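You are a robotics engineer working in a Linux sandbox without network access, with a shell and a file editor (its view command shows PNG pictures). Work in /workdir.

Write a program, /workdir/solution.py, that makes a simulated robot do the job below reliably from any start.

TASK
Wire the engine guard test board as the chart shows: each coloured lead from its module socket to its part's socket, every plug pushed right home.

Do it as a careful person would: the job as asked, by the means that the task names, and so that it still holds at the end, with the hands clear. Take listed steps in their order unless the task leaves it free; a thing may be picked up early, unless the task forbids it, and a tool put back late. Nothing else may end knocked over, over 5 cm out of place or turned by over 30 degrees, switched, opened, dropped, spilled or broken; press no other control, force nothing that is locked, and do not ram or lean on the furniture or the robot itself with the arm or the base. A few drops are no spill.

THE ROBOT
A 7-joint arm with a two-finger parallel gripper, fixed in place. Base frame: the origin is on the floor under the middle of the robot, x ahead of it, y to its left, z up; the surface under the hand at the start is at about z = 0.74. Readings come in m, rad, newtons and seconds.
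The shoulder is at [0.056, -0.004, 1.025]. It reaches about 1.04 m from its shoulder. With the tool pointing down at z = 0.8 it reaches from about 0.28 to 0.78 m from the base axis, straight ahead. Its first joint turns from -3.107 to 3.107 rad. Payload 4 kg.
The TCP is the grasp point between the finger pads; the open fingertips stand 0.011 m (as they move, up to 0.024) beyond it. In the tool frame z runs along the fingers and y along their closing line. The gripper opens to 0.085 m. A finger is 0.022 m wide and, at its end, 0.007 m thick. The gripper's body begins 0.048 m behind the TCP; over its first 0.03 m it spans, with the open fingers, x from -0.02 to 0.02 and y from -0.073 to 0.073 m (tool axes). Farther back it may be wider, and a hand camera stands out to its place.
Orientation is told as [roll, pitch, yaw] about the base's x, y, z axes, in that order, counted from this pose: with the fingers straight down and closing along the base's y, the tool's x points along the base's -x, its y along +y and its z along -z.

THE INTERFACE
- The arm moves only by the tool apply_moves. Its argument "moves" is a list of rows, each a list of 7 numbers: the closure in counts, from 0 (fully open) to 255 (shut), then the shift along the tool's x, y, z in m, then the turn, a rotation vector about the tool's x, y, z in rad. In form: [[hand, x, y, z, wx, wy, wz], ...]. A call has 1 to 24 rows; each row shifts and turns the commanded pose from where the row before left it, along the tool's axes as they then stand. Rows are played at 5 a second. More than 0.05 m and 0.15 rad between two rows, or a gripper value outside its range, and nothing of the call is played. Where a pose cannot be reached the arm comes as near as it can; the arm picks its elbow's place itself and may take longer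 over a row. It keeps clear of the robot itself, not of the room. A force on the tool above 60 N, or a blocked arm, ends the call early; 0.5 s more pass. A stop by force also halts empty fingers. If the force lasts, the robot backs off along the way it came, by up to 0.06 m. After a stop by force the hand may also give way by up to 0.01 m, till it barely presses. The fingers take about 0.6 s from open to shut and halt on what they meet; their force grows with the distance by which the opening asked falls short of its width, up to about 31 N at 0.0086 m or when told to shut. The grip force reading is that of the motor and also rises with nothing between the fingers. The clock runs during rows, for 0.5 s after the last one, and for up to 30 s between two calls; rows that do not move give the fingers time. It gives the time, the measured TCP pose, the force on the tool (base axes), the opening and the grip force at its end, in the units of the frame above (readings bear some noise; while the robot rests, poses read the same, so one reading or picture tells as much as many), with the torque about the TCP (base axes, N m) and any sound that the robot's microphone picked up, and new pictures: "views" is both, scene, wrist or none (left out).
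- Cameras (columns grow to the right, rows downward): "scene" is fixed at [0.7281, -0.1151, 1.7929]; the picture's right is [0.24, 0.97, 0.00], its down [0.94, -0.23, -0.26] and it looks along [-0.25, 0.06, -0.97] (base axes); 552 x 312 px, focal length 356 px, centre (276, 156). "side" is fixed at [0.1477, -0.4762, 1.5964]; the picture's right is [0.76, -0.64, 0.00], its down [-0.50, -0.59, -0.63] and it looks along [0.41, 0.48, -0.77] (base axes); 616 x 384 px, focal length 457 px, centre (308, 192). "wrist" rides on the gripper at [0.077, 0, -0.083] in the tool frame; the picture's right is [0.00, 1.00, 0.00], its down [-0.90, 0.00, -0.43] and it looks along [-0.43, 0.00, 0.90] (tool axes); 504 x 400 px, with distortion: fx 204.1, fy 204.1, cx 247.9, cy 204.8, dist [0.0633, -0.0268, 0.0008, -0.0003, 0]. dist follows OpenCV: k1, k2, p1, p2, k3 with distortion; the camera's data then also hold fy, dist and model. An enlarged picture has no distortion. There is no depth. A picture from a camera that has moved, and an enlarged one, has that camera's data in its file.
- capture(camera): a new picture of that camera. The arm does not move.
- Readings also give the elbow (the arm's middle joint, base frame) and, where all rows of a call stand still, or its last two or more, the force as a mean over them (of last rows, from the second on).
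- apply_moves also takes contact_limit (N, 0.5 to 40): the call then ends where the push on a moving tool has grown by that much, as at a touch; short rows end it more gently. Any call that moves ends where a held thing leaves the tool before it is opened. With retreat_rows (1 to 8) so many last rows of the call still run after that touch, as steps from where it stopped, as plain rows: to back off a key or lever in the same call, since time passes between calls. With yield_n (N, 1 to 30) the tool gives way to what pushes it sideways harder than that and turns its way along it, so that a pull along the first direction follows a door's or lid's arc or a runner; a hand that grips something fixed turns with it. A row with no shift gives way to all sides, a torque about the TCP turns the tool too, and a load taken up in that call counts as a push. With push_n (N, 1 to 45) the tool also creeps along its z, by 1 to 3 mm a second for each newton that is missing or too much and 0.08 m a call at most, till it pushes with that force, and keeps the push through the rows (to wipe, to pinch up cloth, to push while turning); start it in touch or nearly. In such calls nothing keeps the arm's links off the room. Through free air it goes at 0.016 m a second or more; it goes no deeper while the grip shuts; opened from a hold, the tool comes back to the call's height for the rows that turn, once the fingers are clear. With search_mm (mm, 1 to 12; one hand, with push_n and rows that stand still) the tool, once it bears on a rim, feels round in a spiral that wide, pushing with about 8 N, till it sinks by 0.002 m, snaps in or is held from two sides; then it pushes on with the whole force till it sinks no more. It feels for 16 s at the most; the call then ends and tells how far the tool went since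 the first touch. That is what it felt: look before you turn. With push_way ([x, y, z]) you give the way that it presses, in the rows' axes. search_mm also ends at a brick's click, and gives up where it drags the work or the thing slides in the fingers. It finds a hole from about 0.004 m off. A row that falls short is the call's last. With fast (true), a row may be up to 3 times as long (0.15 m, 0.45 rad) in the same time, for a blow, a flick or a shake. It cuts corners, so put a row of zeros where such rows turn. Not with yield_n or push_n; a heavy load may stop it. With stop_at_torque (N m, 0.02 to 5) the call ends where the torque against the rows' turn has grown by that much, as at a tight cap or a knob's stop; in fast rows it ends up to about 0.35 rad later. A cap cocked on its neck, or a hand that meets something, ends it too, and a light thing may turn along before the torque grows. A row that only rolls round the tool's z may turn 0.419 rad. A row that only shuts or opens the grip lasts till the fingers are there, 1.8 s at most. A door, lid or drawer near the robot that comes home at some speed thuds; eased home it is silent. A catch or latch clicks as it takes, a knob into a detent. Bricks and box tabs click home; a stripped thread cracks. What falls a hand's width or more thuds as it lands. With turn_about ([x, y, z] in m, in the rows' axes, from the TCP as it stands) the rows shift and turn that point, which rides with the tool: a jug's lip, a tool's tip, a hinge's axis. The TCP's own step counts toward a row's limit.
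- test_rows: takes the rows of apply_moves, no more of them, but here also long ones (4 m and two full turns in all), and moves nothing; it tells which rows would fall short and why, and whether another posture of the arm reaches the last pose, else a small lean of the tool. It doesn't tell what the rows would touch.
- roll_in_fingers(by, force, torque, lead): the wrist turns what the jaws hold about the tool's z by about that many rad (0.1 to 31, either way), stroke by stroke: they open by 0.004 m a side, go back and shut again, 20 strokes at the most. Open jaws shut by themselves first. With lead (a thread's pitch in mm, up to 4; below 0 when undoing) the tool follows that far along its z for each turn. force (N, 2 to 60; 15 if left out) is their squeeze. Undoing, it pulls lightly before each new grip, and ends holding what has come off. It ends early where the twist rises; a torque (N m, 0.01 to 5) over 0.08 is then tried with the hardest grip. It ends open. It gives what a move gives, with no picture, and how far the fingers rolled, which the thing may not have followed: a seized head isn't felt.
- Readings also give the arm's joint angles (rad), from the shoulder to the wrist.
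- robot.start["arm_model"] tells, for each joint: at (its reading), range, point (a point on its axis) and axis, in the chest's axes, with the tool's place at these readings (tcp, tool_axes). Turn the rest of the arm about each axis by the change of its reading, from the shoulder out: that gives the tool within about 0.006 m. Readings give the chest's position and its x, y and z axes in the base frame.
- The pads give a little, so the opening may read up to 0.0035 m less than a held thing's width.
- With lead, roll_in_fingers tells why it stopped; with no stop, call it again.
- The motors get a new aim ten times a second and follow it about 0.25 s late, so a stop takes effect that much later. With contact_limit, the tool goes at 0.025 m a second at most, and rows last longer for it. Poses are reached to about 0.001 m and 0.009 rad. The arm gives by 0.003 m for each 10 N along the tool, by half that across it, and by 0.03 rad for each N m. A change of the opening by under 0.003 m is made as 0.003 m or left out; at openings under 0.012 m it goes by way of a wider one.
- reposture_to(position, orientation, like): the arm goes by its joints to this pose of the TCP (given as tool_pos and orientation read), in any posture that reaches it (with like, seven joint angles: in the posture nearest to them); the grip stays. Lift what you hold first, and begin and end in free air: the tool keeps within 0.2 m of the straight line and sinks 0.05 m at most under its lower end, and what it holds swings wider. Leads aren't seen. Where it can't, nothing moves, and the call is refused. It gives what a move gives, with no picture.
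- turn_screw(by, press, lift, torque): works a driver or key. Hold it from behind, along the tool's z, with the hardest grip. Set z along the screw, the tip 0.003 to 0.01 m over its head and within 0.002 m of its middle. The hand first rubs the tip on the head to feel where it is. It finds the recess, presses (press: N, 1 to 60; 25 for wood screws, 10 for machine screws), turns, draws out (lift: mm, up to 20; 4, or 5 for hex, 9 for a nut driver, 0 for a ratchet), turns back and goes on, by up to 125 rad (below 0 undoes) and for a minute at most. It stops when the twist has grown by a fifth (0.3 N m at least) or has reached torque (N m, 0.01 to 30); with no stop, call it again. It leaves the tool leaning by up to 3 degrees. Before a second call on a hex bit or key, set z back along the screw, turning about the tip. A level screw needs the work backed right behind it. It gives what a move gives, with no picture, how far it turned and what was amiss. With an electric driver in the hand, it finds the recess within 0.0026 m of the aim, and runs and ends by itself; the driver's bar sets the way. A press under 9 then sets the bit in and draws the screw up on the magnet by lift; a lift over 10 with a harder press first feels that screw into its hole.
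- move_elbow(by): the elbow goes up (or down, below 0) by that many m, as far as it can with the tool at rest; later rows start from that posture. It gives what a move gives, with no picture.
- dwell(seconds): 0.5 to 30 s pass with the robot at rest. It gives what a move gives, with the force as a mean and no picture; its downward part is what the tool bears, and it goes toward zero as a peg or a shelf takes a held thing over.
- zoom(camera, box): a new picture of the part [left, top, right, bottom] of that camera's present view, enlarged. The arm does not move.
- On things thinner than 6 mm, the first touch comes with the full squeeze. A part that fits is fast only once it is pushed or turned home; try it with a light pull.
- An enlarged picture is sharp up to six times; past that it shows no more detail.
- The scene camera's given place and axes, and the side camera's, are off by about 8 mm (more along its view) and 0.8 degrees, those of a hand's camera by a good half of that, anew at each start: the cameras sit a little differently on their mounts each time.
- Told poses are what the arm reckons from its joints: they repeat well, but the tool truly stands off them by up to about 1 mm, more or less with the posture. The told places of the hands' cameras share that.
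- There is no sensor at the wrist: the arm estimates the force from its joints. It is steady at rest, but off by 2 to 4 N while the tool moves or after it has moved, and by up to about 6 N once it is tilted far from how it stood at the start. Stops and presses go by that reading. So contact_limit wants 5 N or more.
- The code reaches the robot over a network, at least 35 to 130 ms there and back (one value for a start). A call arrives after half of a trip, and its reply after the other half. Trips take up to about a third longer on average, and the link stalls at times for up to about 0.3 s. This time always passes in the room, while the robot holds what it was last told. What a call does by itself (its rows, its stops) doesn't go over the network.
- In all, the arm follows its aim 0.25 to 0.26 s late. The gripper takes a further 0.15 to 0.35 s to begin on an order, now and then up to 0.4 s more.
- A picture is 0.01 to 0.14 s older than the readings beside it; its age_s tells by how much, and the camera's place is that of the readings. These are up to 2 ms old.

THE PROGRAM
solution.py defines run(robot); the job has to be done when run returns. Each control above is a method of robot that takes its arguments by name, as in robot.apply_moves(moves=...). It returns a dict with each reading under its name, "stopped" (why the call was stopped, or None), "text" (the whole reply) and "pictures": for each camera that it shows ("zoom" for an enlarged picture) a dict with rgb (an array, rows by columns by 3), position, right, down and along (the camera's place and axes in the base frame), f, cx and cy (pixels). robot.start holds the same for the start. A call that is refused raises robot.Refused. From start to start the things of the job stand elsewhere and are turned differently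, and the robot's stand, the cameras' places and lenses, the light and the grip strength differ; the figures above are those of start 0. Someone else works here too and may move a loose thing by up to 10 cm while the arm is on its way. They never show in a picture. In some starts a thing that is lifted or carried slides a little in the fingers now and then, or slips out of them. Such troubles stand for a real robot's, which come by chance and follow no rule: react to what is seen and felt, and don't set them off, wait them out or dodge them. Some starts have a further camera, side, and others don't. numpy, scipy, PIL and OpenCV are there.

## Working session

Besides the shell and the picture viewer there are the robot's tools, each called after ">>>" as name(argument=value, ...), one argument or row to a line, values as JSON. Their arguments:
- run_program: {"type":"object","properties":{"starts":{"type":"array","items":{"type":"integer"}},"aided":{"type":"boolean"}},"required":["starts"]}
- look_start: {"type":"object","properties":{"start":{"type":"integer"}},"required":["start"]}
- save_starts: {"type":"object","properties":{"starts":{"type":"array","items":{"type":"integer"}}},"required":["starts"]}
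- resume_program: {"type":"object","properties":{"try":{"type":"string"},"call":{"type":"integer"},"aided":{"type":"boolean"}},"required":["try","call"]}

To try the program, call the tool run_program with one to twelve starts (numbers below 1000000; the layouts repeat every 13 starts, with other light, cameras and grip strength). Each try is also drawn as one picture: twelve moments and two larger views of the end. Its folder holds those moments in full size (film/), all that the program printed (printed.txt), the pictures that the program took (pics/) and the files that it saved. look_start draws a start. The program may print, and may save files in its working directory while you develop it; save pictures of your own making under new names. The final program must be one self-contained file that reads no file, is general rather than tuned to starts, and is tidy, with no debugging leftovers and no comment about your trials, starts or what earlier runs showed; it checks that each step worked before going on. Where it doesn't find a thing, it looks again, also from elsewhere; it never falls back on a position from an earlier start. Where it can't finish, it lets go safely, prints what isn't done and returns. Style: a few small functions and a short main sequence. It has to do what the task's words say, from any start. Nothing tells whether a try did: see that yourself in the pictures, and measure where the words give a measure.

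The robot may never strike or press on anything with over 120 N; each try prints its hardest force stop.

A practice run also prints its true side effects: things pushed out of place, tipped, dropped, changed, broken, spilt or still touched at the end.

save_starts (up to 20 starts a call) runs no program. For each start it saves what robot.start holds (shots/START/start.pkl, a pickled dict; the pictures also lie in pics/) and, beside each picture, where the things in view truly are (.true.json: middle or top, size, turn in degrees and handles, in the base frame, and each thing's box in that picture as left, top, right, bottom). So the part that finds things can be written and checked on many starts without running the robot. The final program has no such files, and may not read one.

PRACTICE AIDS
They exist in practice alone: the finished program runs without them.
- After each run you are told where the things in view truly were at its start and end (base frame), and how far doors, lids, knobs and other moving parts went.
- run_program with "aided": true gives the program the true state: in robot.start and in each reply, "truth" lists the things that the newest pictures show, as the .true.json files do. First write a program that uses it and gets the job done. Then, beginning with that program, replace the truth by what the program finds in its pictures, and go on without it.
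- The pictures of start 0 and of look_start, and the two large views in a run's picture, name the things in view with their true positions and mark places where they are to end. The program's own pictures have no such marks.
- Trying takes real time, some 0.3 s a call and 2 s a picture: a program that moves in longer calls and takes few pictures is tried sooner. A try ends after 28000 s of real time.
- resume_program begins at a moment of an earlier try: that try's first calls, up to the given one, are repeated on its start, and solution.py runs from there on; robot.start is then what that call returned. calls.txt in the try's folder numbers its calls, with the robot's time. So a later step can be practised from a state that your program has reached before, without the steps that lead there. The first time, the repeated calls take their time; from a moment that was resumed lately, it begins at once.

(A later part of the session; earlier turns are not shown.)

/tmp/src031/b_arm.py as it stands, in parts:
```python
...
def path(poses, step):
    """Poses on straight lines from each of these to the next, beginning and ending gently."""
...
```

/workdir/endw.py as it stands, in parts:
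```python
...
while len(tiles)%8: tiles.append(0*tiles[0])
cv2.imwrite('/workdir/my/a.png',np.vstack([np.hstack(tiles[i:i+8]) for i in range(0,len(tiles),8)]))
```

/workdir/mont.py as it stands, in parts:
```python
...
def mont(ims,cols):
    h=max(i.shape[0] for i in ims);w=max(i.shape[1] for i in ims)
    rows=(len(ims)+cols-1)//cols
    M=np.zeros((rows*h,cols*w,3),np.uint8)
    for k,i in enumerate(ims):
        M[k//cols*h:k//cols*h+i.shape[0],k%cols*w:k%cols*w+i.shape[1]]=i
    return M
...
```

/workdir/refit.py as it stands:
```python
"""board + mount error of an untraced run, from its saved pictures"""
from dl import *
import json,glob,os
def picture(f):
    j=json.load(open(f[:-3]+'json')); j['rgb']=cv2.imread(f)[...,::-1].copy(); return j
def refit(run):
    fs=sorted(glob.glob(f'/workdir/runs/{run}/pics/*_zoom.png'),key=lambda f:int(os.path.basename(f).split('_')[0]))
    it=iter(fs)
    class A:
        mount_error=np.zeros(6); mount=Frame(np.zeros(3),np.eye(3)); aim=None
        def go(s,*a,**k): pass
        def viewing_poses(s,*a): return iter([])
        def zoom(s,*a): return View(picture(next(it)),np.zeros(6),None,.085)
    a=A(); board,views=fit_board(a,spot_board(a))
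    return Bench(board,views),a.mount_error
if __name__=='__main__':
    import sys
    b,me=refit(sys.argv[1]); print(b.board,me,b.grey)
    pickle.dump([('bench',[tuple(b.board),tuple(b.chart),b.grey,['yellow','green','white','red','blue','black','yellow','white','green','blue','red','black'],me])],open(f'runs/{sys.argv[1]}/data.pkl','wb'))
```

View /workdir/runs/032_start87/film.png

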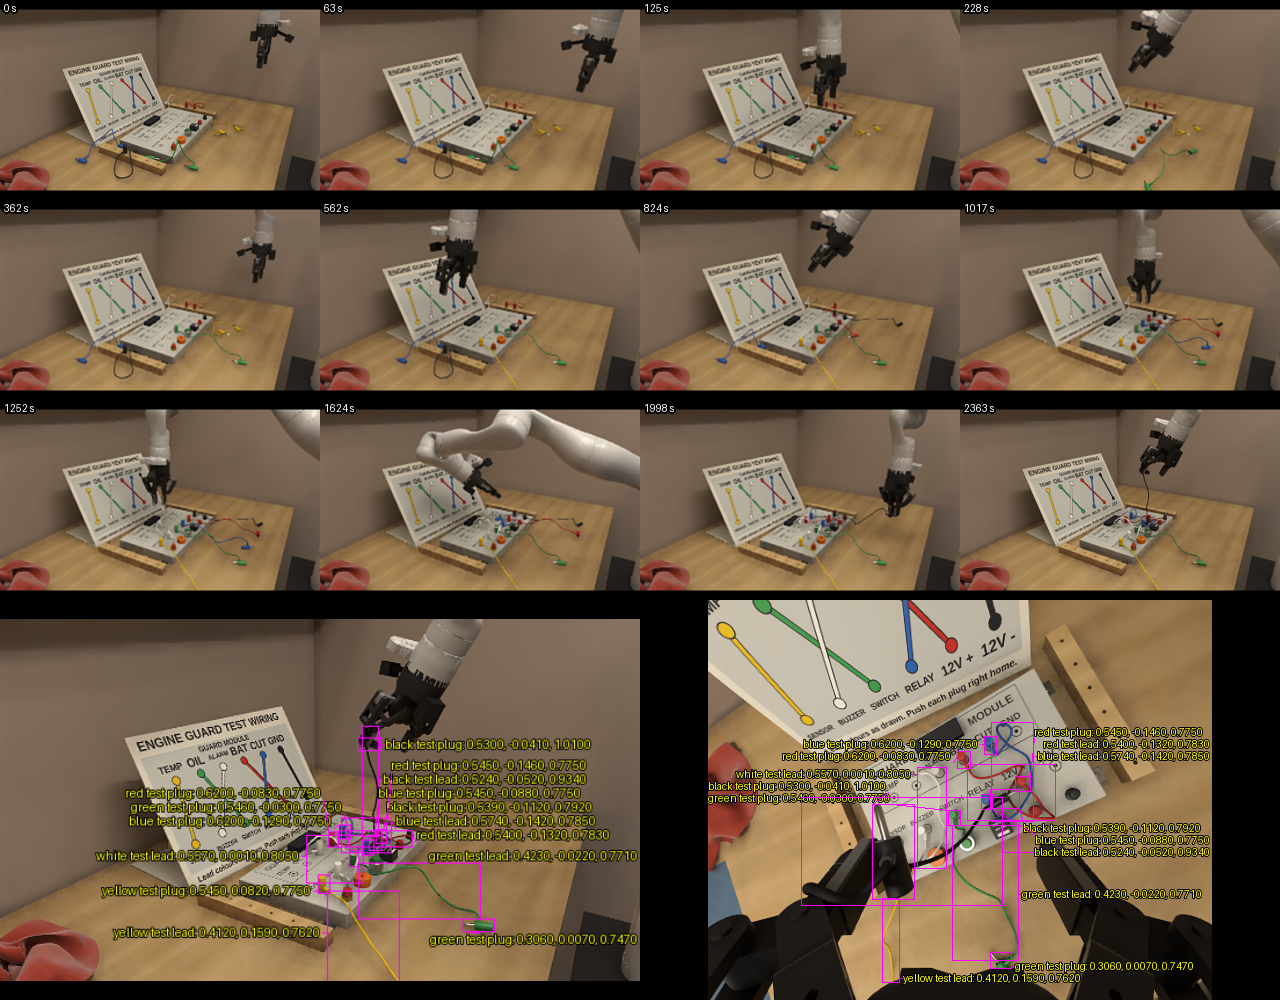

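```bash
cd /workdir && cat mont.py | head -30; ls runs/032_start87/pics | grep png | sort -n | tail -40 | tr '\n' ' '; cat runs/032_start87/pics/$(ls runs/032_start87/pics | grep json | sort -n | tail -1); ls runs/032_start86/pics | grep png | sort -n | sed 's/_zoom.png//' | tr '\n' ' ' | head -c 6000
```

```text
import pickle,sys,numpy as np,cv2
from PIL import Image
def mont(ims,cols):
    h=max(i.shape[0] for i in ims);w=max(i.shape[1] for i in ims)
    rows=(len(ims)+cols-1)//cols
    M=np.zeros((rows*h,cols*w,3),np.uint8)
    for k,i in enumerate(ims):
        M[k//cols*h:k//cols*h+i.shape[0],k%cols*w:k%cols*w+i.shape[1]]=i
    return M
if __name__=='__main__':
  for c in ['scene','side','wrist']:
    ims=[]
    for s in range(13):
        st=pickle.load(open(f'shots/{s}/start.pkl','rb'))
        if c in st['pictures']:
            im=st['pictures'][c]['rgb'].copy()
            cv2.putText(im,str(s),(5,20),0,.7,(255,255,0),2)
            ims.append(im)
    Image.fromarray(mont(ims,3)).save(f'my/m_{c}.png')
983_zoom.png 986_zoom.png 989_zoom.png 992_zoom.png 995_zoom.png 1019_zoom.png 1022_zoom.png 1025_zoom.png 1028_zoom.png 1031_zoom.png 1057_zoom.png 1060_zoom.png 1063_zoom.png 1066_zoom.png 1069_zoom.png 1123_zoom.png 1126_zoom.png 1129_zoom.png 1133_zoom.png 1136_zoom.png 1187_zoom.png 1190_zoom.png 1193_zoom.png 1197_zoom.png 1200_zoom.png 1226_zoom.png 1229_zoom.png 1232_zoom.png 1235_zoom.png 1239_zoom.png 1362_zoom.png 1365_zoom.png 1368_zoom.png 1371_zoom.png 1375_zoom.png 1400_zoom.png 1403_zoom.png 1406_zoom.png 1409_zoom.png 1413_zoom.png {"position": [0.3529, -0.4303, 0.9451], "right": [-0.9638, -0.2667, 0.0001], "down": [-0.2407, 0.87, 0.4302], "along": [-0.1148, 0.4146, -0.9027], "f": 1057.2, "cx": 430.4, "cy": -5.9, "age_s": 0.038}000_scene.png 000_side.png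 000_wrist.png 007 009 012 014 017 019 022 024 027 030 034 037 041 044 048 051 055 058 062 066 069 073 076 080 083 087 148 152 155 158 161 165 168 171 174 177 236 239 242 245 248 252 255 258 261 291 294 297 300 303 306 309 313 316 319 375 378 381 384 387 390 393 396 399 426 429 432 436 439 442 445 448 451 507 510 513 516 519 522 525 528 531 560 564 567 570 573 576 579 582 585 589 621 624 627 630 634 637 640 643 646 702 705 708 711 714 717 720 723 726 758 761 764 767 770 773 776 779 783 805 808 811 814 817 820 823 826 830 852 855 858 861 864 867 870 873 876 907 910 913 916 919 922 925 928 931 955 958 961 964 967 970 973 976 979 1008 1011 1014 1018 1021 1025 1028 1032 1035 1101 1104 1107 1110 1113 1116 1119 1122 1125 1200 1203 1206 1209 1212 1234 1237 1240 1243 1246 1271 1274 1277 1280 1284 1287 1336 1339 1342 1348 1351 1403 1407 1410 1414 1417 1442 1445 1448 1452 1455 1481 1484 1487 1490 1493 1541 1544 1548 1551 1554 1575 1578 1581 1584 1587 1612 1615 1618 1621 1625 1677 1680 1683 1687 1690 1741 1744 1747 1750 1753 1756 1759 1762 1765 1837 1840 1843 1846 1849 1852 1855 1858 1861 1864 1871 1874 1877 1881 1884 1887 1890 1893 1900 1903 1906 1909 1913 1916 1919 1922 1925 1928 1935 1938 1941 1945 1948 1951 1954 1957 1964 1967 1970 1973 1976 1979 1982 1985 1988 1991 1998 2001 2004 2008 2011 2014 2017 2020 2027 2030 2033 2036 2039 2042 2045 2048 2051 2054 2062 2065 2068 2072 2075 2078 2081 2084 2091 2094 2097 2100 2103 2106 2109 2112 2115 2118 2125 2128 2131 2135 2138 2141 2144 2147 2154 2157 2160 2163 2166 2169 2172 2175 2178 2181 2188 2191 2194 2198 2201 2204 2208 2211 2218 2221 2224 2227 2230 2233 2236 2239 2242 2245 2252 2255 2258 2262 2265 2268 2271 2274 2281 2284 2287 2290 2293 2296 2299 2302 2305 2308 2315 2318 2321 2325 2328 2331 2334 2337 2344 2347 2350 2353 2356 2359 2362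 2365 2368 2372 2379 2382 2385 2389 2392 2395 2398 2401 2408 2411 2414 2417 2420 2423 2426 2429 2432 2435 2442 2445 2448 2452 2455 2458 2461 2464 2471 2474 2477 2480 2483 2486 2489 2492 2495 2498 2505 2508 2511 2515 2518 2521 2524 2527 2535 2538 2541 2544 2547 2550 2553 2556 2559 2562 2569 2572 2575 2579 2582 2585 2588 2591 2598 2601 2604 2607 2610 2613 2616 2619 2622 2625 2632 2635 2638 2642 2645 2648 2651 2654 2661 2664 2667 2670 2673 2676 2679 2682 2685 2688 2695 2698 2701 2705 2709 2712 2715 2718 2725 2728 2731 2734 2737 2740 2743 2746 2749 2752 2759 2762 2765 2769 2772 2775 2778 2781 2788 2791 2794 2797 2800 2803 2806 2809 2812 2815 2822 2825 2828 2832 2835 2838 2841 2844 2851 2854 2857 2860 2863 2866 2869 2872 2875 2878 2885 2888 2891 2896 2899 2902 2905 2908 2915 2918 2921 2924 2927 2930 2933 2936 2939 2942 2949 2952 2955 2959 2962 2965 2968 2971 2978 2981 2984 2987 2990 2993 2996 2999 3002 3005 3012 3015 3018 3022 3025 3028 3031 3034 3041 3044 3047 3050 3053 3056 3059 3062 3065 3068 3075 3078 3081 3085 3089 3092 3095 3098 3105 3108 3111 3114 3117 3120 3123 3126 3129 3132 3139 3142 3145 3149 3152 3155 3158 3161 3168 3171 3174 3177 3180 3183 3186 3189 3192 3195 3202 3205 3208 3212 3215 3218 3221 3224 3231 3234 3237 3240 3243 3246 3249 3252 3255 3258 3265 3268 3271 3275 3278 3281 3284 3287 3295 3298 3301 3304 3307 3310 3313 3316 3319 3322 3329 3332 3335 3339 3342 3345 3348 3351 3358 3361 3364 3367 3370 3373 3376 3379 3382 3385 3392 3395 3398 3402 3405 3408 3411 3414 3421 3424 3427 3430 3433 3436 3439 3442 3445 3448 3455 3458 3461 3465 3468 3471 3474 3477 3484 3487 3490 3493 3496 3499 3502 3505 3508 3512 3519 3522 3525 3529 3532 3535 3538 3541 3548 3551 3554 3557 3560 3563 3566 3569 3572 3575 3582 3585 3588 3592 3595 3598 3601 3604 3611 3614 3617 3620 3623 3626 3629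 3632 3635 3638 3645 3648 3651 3655 3658 3661 3664 3667 3674 3677 3680 3683 3686 3689 3692 3695 3698 3701 3708 3711 3714 3718 3721 3724 3727 3730 3738 3741 3744 3747 3750 3753 3756 3759 3762 3765 3772 3775 3778 3782 3785 3788 3791 3794 3801 3804 3807 3810 3813 3816 3819 3822 3825 3828 3835 3838 3841 3845 3848 3851 3854 3857 3864 3867 3870 3873 3876 3879 3882 3885 3888 3891 3898 3901 3904 3908 3911 3914 3917 3920 3927 3930 3933 3936 3939 3942 3945 3948 3951 3954 3961 3964 3967 3971 3975 3978 3981 3984 3991 3994 3997 4000 4003 4006 4009 4012 4015 4018 4025 4028 4031 4035 4038 4041 4044 4047 4054 4057 4060 4063 4066 4069 4072 4075 4078 4081 4088 4091 4094 4098 4101 4104 4107 4110 4117 4120 4123 4126 4129 4132 4135 4138 4141 4144 4151 4154 4157 4161 4164 4167 4170 4173 4180 4183 4186 4189 4192 4195 4198 4201 4204 4207 4214 4217 4220 4225 4228 4231 4234 4237 4244 4247 4250 4253 4256 4259 4262 4265 4268 4271 4278 4281 4284 4288 4291 4294 4297 4300 4307 4310 4313 4316 4319 4322 4325 4328 4331 4334 4341 4344 4347 4351 4354 4357 4360 4363 4370 4373 4376 4379 4382 4385 4388 4391 4394 4397 4404 4407 4410 4414 4417 4420 4423 4426 
```

View /workdir/runs/032_start86/film.png

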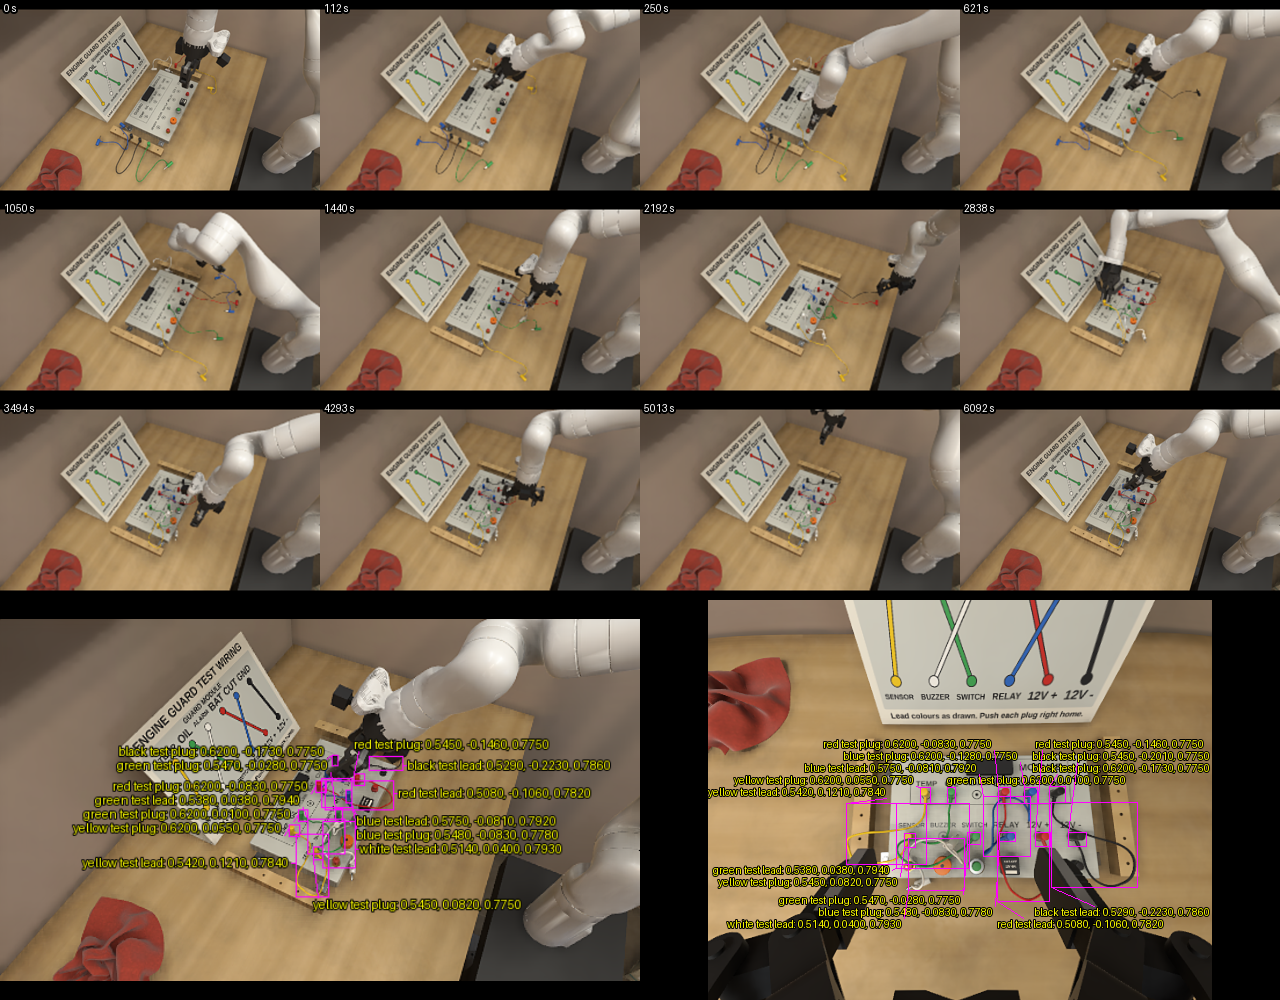

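```bash
cd /workdir && cat > pv.py <<'E'
"""pv.py RUN lo hi [cols]: the program's own pictures of an untraced run"""
import sys,glob,os,cv2,numpy as np
from mont import mont
run,lo,hi=sys.argv[1],int(sys.argv[2]),int(sys.argv[3]); cols=int(sys.argv[4]) if len(sys.argv)>4 else 4
num=lambda f:int(os.path.basename(f).split('_')[0])
fs=sorted([f for f in glob.glob(f'runs/{run}/pics/*_zoom.png') if lo<=num(f)<=hi],key=num)
w=1500//cols; ims=[]
for f in fs:
    im=cv2.resize(cv2.imread(f),(w,w*4//5),interpolation=cv2.INTER_AREA); cv2.putText(im,str(num(f)),(3,14),0,.5,(255,255,0),1); ims.append(im)
cv2.imwrite(sys.argv[5] if len(sys.argv)>5 else 'my/a.png',mont(ims,cols))
E
python pv.py 032_start86 1837 1893 4; python pv.py 032_start87 1226 1413 5 my/b.png
```

```text
(no output)
```

View /workdir/my/a.png

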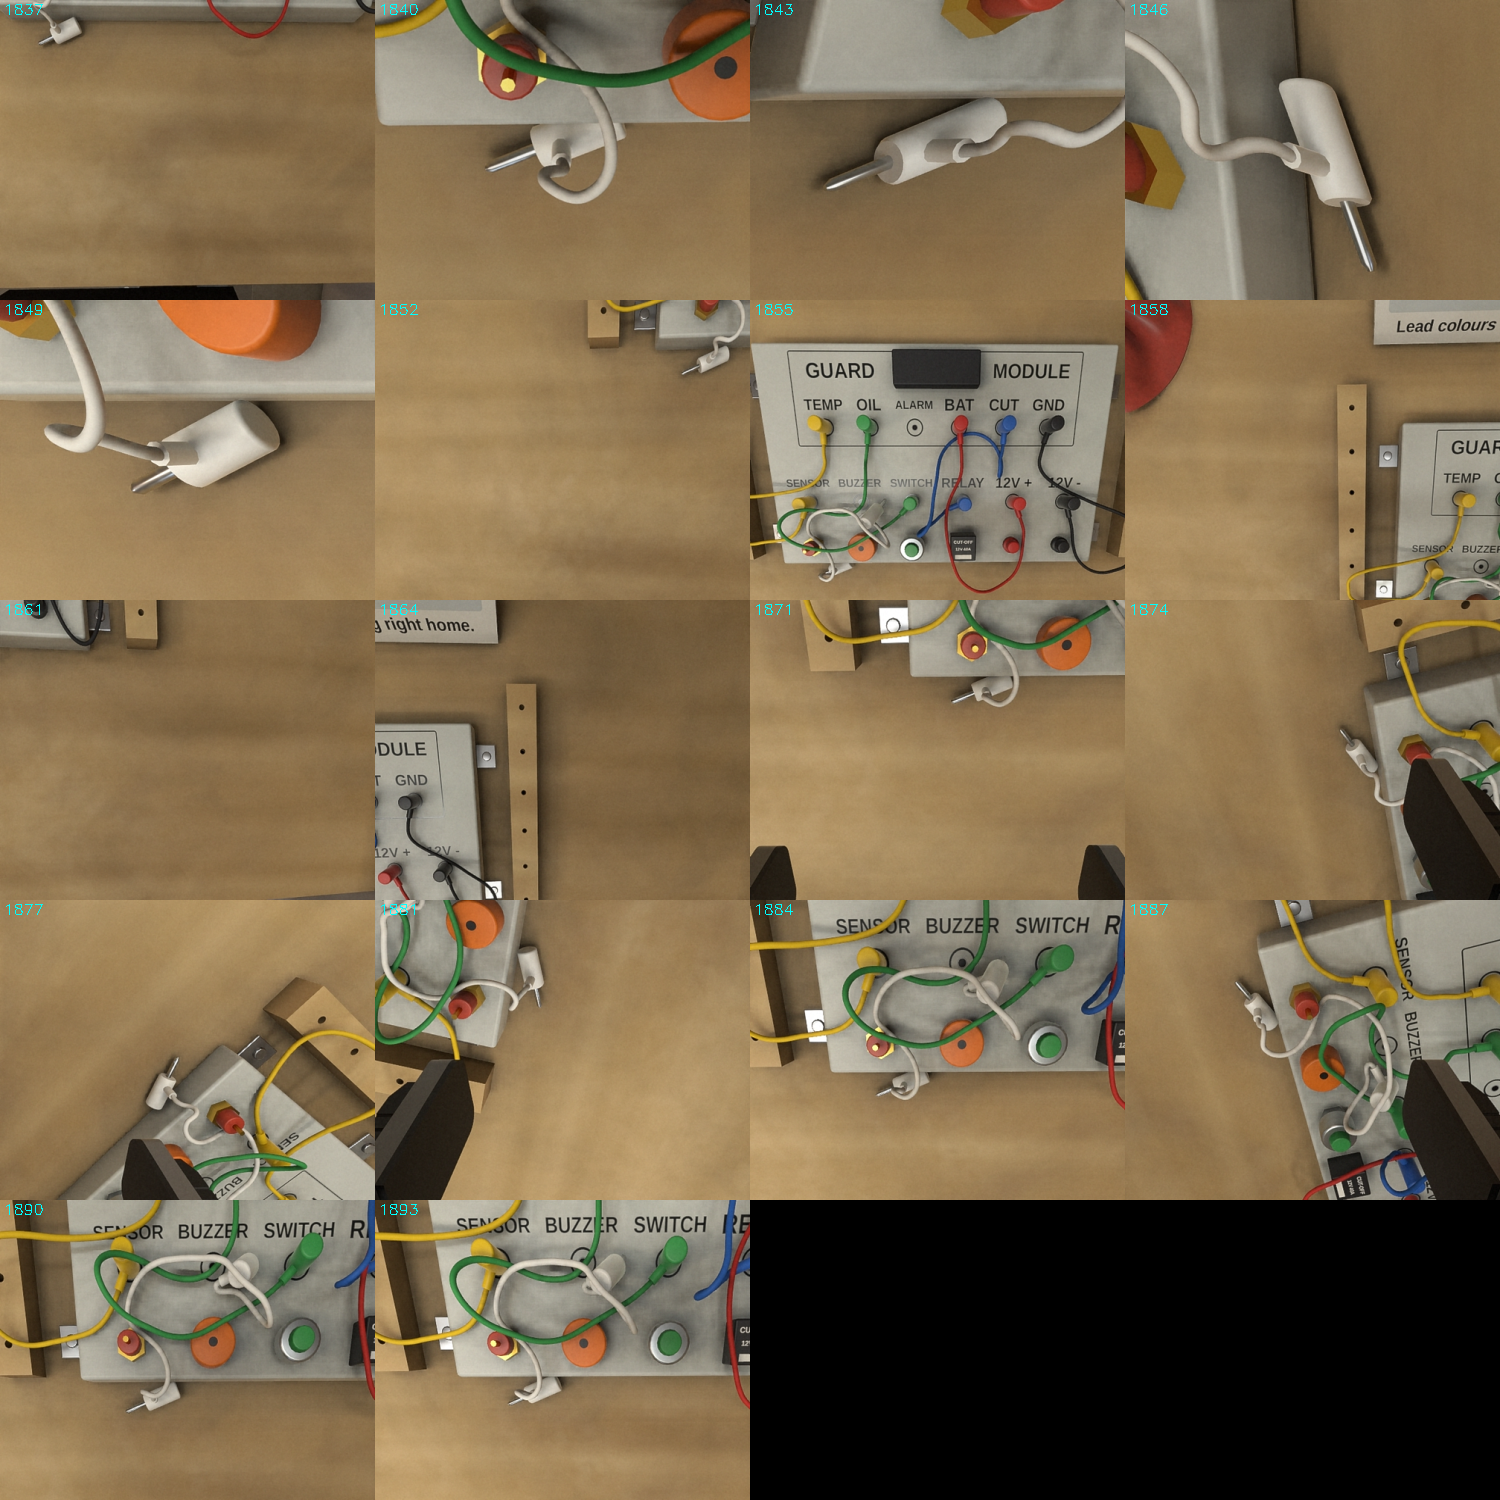

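View /workdir/my/b.png

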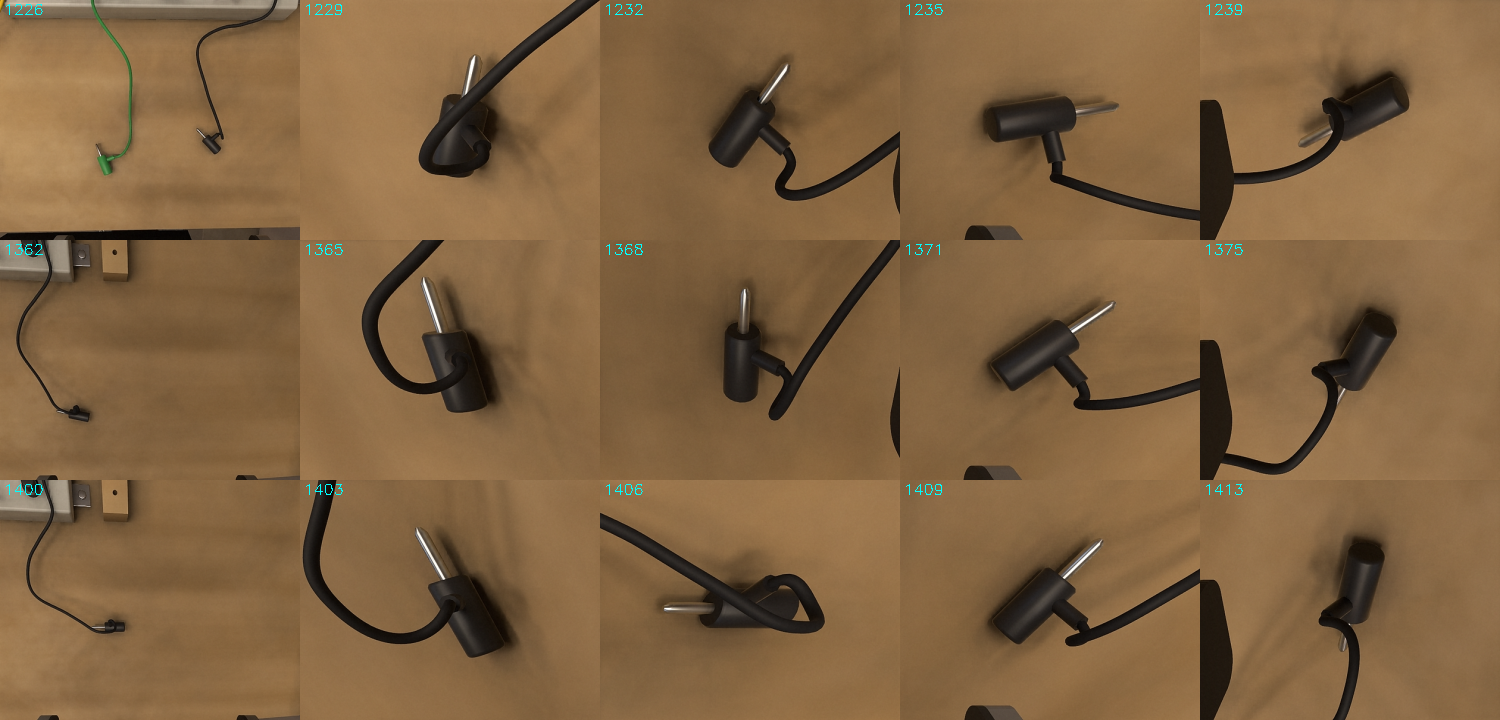

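```bash
cd /workdir && python pv.py 032_start86 1008 1290 6; python refit.py 032_start86; cat dl.py; cat rl.py
```

```text
Frame(at=array([ 0.60816145, -0.05917287,  0.76989226]), axes=array([[ 9.99999569e-01, -9.28443596e-04,  0.00000000e+00],
       [ 9.28443596e-04,  9.99999569e-01,  0.00000000e+00],
       [ 0.00000000e+00,  0.00000000e+00,  1.00000000e+00]])) [ 0.00024681 -0.00151639  0.00679524  0.00167893 -0.00237871  0.00373533] [167.10449 163.625   149.57861]
import glob,pickle,sys,numpy as np,cv2
from PIL import Image
from mont import mont
src=''.join(open(f).read() for f in sorted(glob.glob('/workdir/src/*.py')))
open('/tmp/all.py','w').write(src)
exec(compile(src,'/tmp/all.py','exec'),globals())
def mkview(d):
    v=View.__new__(View)
    for k,x in d.items(): setattr(v,k,Frame(*x) if k in('told','tool','camera') else x)
    if v.rgb.ndim<3: v.rgb=np.ascontiguousarray(cv2.imdecode(v.rgb,1)[...,::-1])
    return v
def load(run):
    D=pickle.load(open(f'/workdir/runs/{run}/set.pkl','rb'))
    D['board']=Frame(*D['board'])
    for k in('cal','survey','chart'): D[k]=[mkview(v) for v in D[k]]
    D['close']=[(n,p,[mkview(v) for v in vs]) for n,p,vs in D['close']]
    return D
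RUNS=[f'011_start{s}' for s in (1,2,3,4,5,6,9,10)]
def show(ims,cols,scale=None,name='a'):
    M=mont(ims,cols); scale=scale or min(1,1500/M.shape[1]); M=cv2.resize(M,None,fx=scale,fy=scale,interpolation=cv2.INTER_AREA); Image.fromarray(M).save(f'/workdir/my/{name}.png')
def bench_of(D):
    B=Bench(D['board'],D['cal'])
    for v in D['chart']:
        f=match_chart(B,[v])
        if f: B.set_chart(f[0]); break
    return B
from dl import *
def replay(run):
    D=pickle.load(open(f'/workdir/runs/{run}/data.pkl','rb'))
    board,chart,grey,wiring,me=[d for d in D if d[0]=='bench'][0][1]
    ex=[d for d in D if d[0]=='examine']
    B=Bench(Frame(*board),[mkview(v) for v in ex[0][4]]); B.grey=grey; B.wiring=wiring; B.set_chart(Frame(*chart))
    return B,D
def loc(B,p): return ','.join(str(int(round(x*1000))) for x in B.board.local(p))
def ang(x): return int(round(np.degrees(x)))
def desc(B,p): return f"{loc(B,p.at)} tilt{ang(np.arccos(-p.axes[2,2]))} pin{ang(heading(p.axes[:,2]))} slv{ang(heading(p.axes[:,0]))}/{ang(np.arcsin(p.axes[2,0]))}"
```

View /workdir/my/a.png

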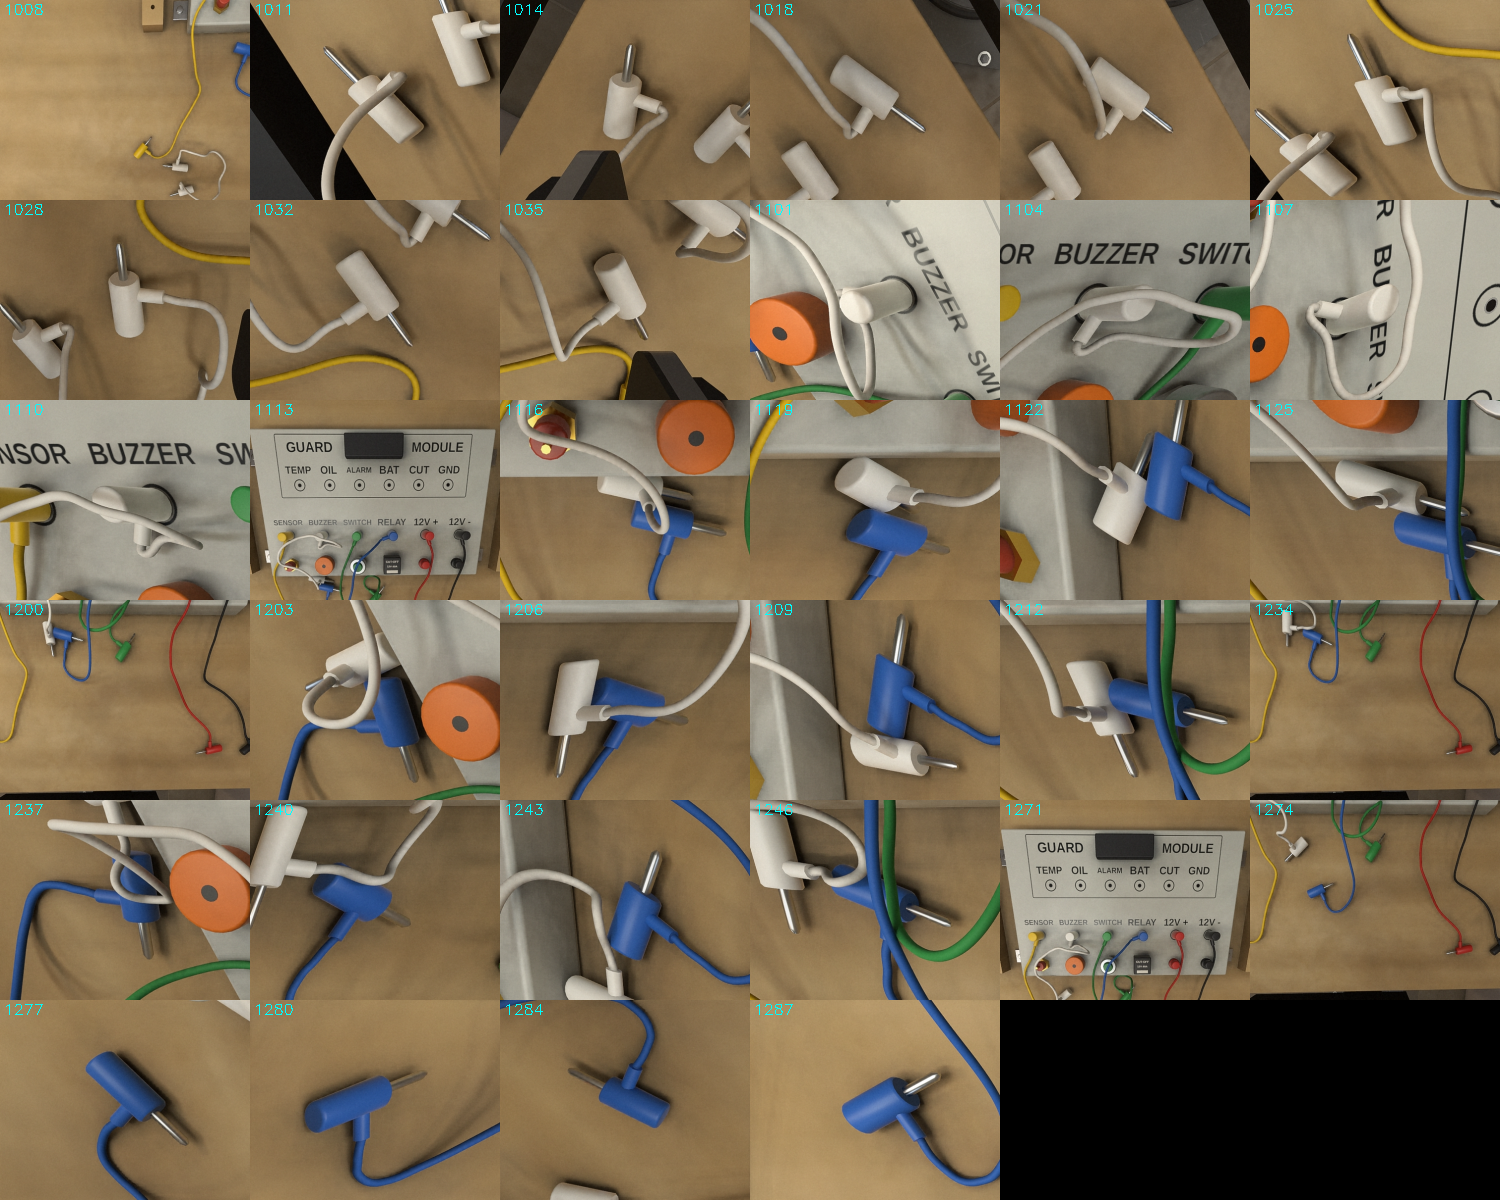

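```bash
cd /workdir && python pv.py 032_start86 1570 1770 5; sed -n '1640,1800p' runs/032_start86/calls.txt | awk '{printf "%s:%s:%s ", $1,$2,substr($4,1,2)}'
```

```text
1640:2849.0:ap 1641:2850.2:ap 1642:2851.5:ap 1643:2853.1:ap 1644:2854.2:ap 1645:2855.3:ap 1646:2856.5:ap 1647:2857.6:ap 1648:2859.4:ap 1649:2860.7:ap 1650:2862.7:ap 1651:2865.0:ap 1652:2866.4:ap 1653:2868.3:ap 1654:2871.1:ap 1655:2872.2:ap 1656:2873.4:ap 1657:2874.5:ap 1658:2875.7:ap 1659:2877.2:ap 1660:2879.8:ap 1661:2882.1:ap 1662:2883.7:ap 1663:2883.7:te 1664:2888.3:ap 1665:2890.2:re 1666:2890.2:te 1667:2894.4:ap 1668:2894.4:zo 1669:2894.5:te 1670:2897.8:ap 1671:2897.9:zo 1672:2897.9:te 1673:2901.3:ap 1674:2901.3:zo 1675:2901.4:te 1676:2904.8:ap 1677:2904.8:zo 1678:2905.8:te 1679:2907.8:ap 1680:2907.8:zo 1681:2908.1:te 1682:2911.6:ap 1683:2911.7:zo 1684:2911.8:te 1685:2915.1:ap 1686:2915.2:zo 1687:2915.2:te 1688:2918.6:ap 1689:2918.6:zo 1690:2918.7:te 1691:2922.2:ap 1692:2922.2:zo 1693:2924.1:ap 1694:2924.1:te 1695:2926.4:ap 1696:2931.8:re 1697:2941.3:te 1698:2941.4:te 1699:2945.2:ap 1700:2946.5:ap 1701:2948.7:ap 1702:2950.8:ap 1703:2952.2:ap 1704:2953.5:ap 1705:2955.6:ap 1706:2957.5:ap 1707:2959.5:ap 1708:2960.5:ap 1709:2962.4:ap 1710:2965.0:ap 1711:2967.3:ap 1712:2968.7:ap 1713:2969.6:ap 1714:2971.6:ap 1715:2974.1:ap 1716:2976.5:ap 1717:2978.2:ap 1718:2979.2:ap 1719:2981.1:ap 1720:2983.7:ap 1721:2986.1:ap 1722:2987.4:ap 1723:2988.3:ap 1724:2990.3:ap 1725:2992.8:ap 1726:2995.2:ap 1727:2996.6:ap 1728:2997.5:ap 1729:2999.4:ap 1730:3002.0:ap 1731:3004.4:ap 1732:3006.7:ap 1733:3007.7:ap 1734:3009.6:ap 1735:3012.2:ap 1736:3014.5:ap 1737:3016.2:ap 1738:3017.2:ap 1739:3019.2:ap 1740:3021.7:ap 1741:3024.1:ap 1742:3025.4:ap 1743:3026.4:ap 1744:3028.3:ap 1745:3030.9:ap 1746:3033.2:ap 1747:3034.6:ap 1748:3035.5:ap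 1749:3037.5:ap 1750:3040.0:ap 1751:3042.4:ap 1752:3043.7:ap 1753:3044.7:ap 1754:3046.6:ap 1755:3049.2:ap 1756:3051.6:ap 1757:3053.3:ap 1758:3053.4:te 1759:3056.1:ap 1760:3057.0:re 1761:3057.1:te 1762:3059.8:ap 1763:3059.9:zo 1764:3060.2:te 1765:3062.9:ap 1766:3063.0:zo 1767:3063.0:te 1768:3065.6:ap 1769:3065.6:zo 1770:3065.7:te 1771:3069.1:ap 1772:3069.1:zo 1773:3069.2:te 1774:3073.0:ap 1775:3073.0:zo 1776:3074.2:te 1777:3077.1:ap 1778:3077.2:zo 1779:3077.4:te 1780:3080.4:ap 1781:3080.4:zo 1782:3080.8:te 1783:3083.3:ap 1784:3083.4:zo 1785:3083.7:te 1786:3087.4:ap 1787:3087.5:zo 1788:3087.7:te 1789:3090.5:ap 1790:3090.5:zo 1791:3091.7:ap 1792:3091.8:te 1793:3094.3:ap 1794:3095.5:re 1795:3096.8:te 1796:3099.1:ap 1797:3099.2:zo 1798:3099.2:te 1799:3102.6:ap 1800:3102.6:zo 
```

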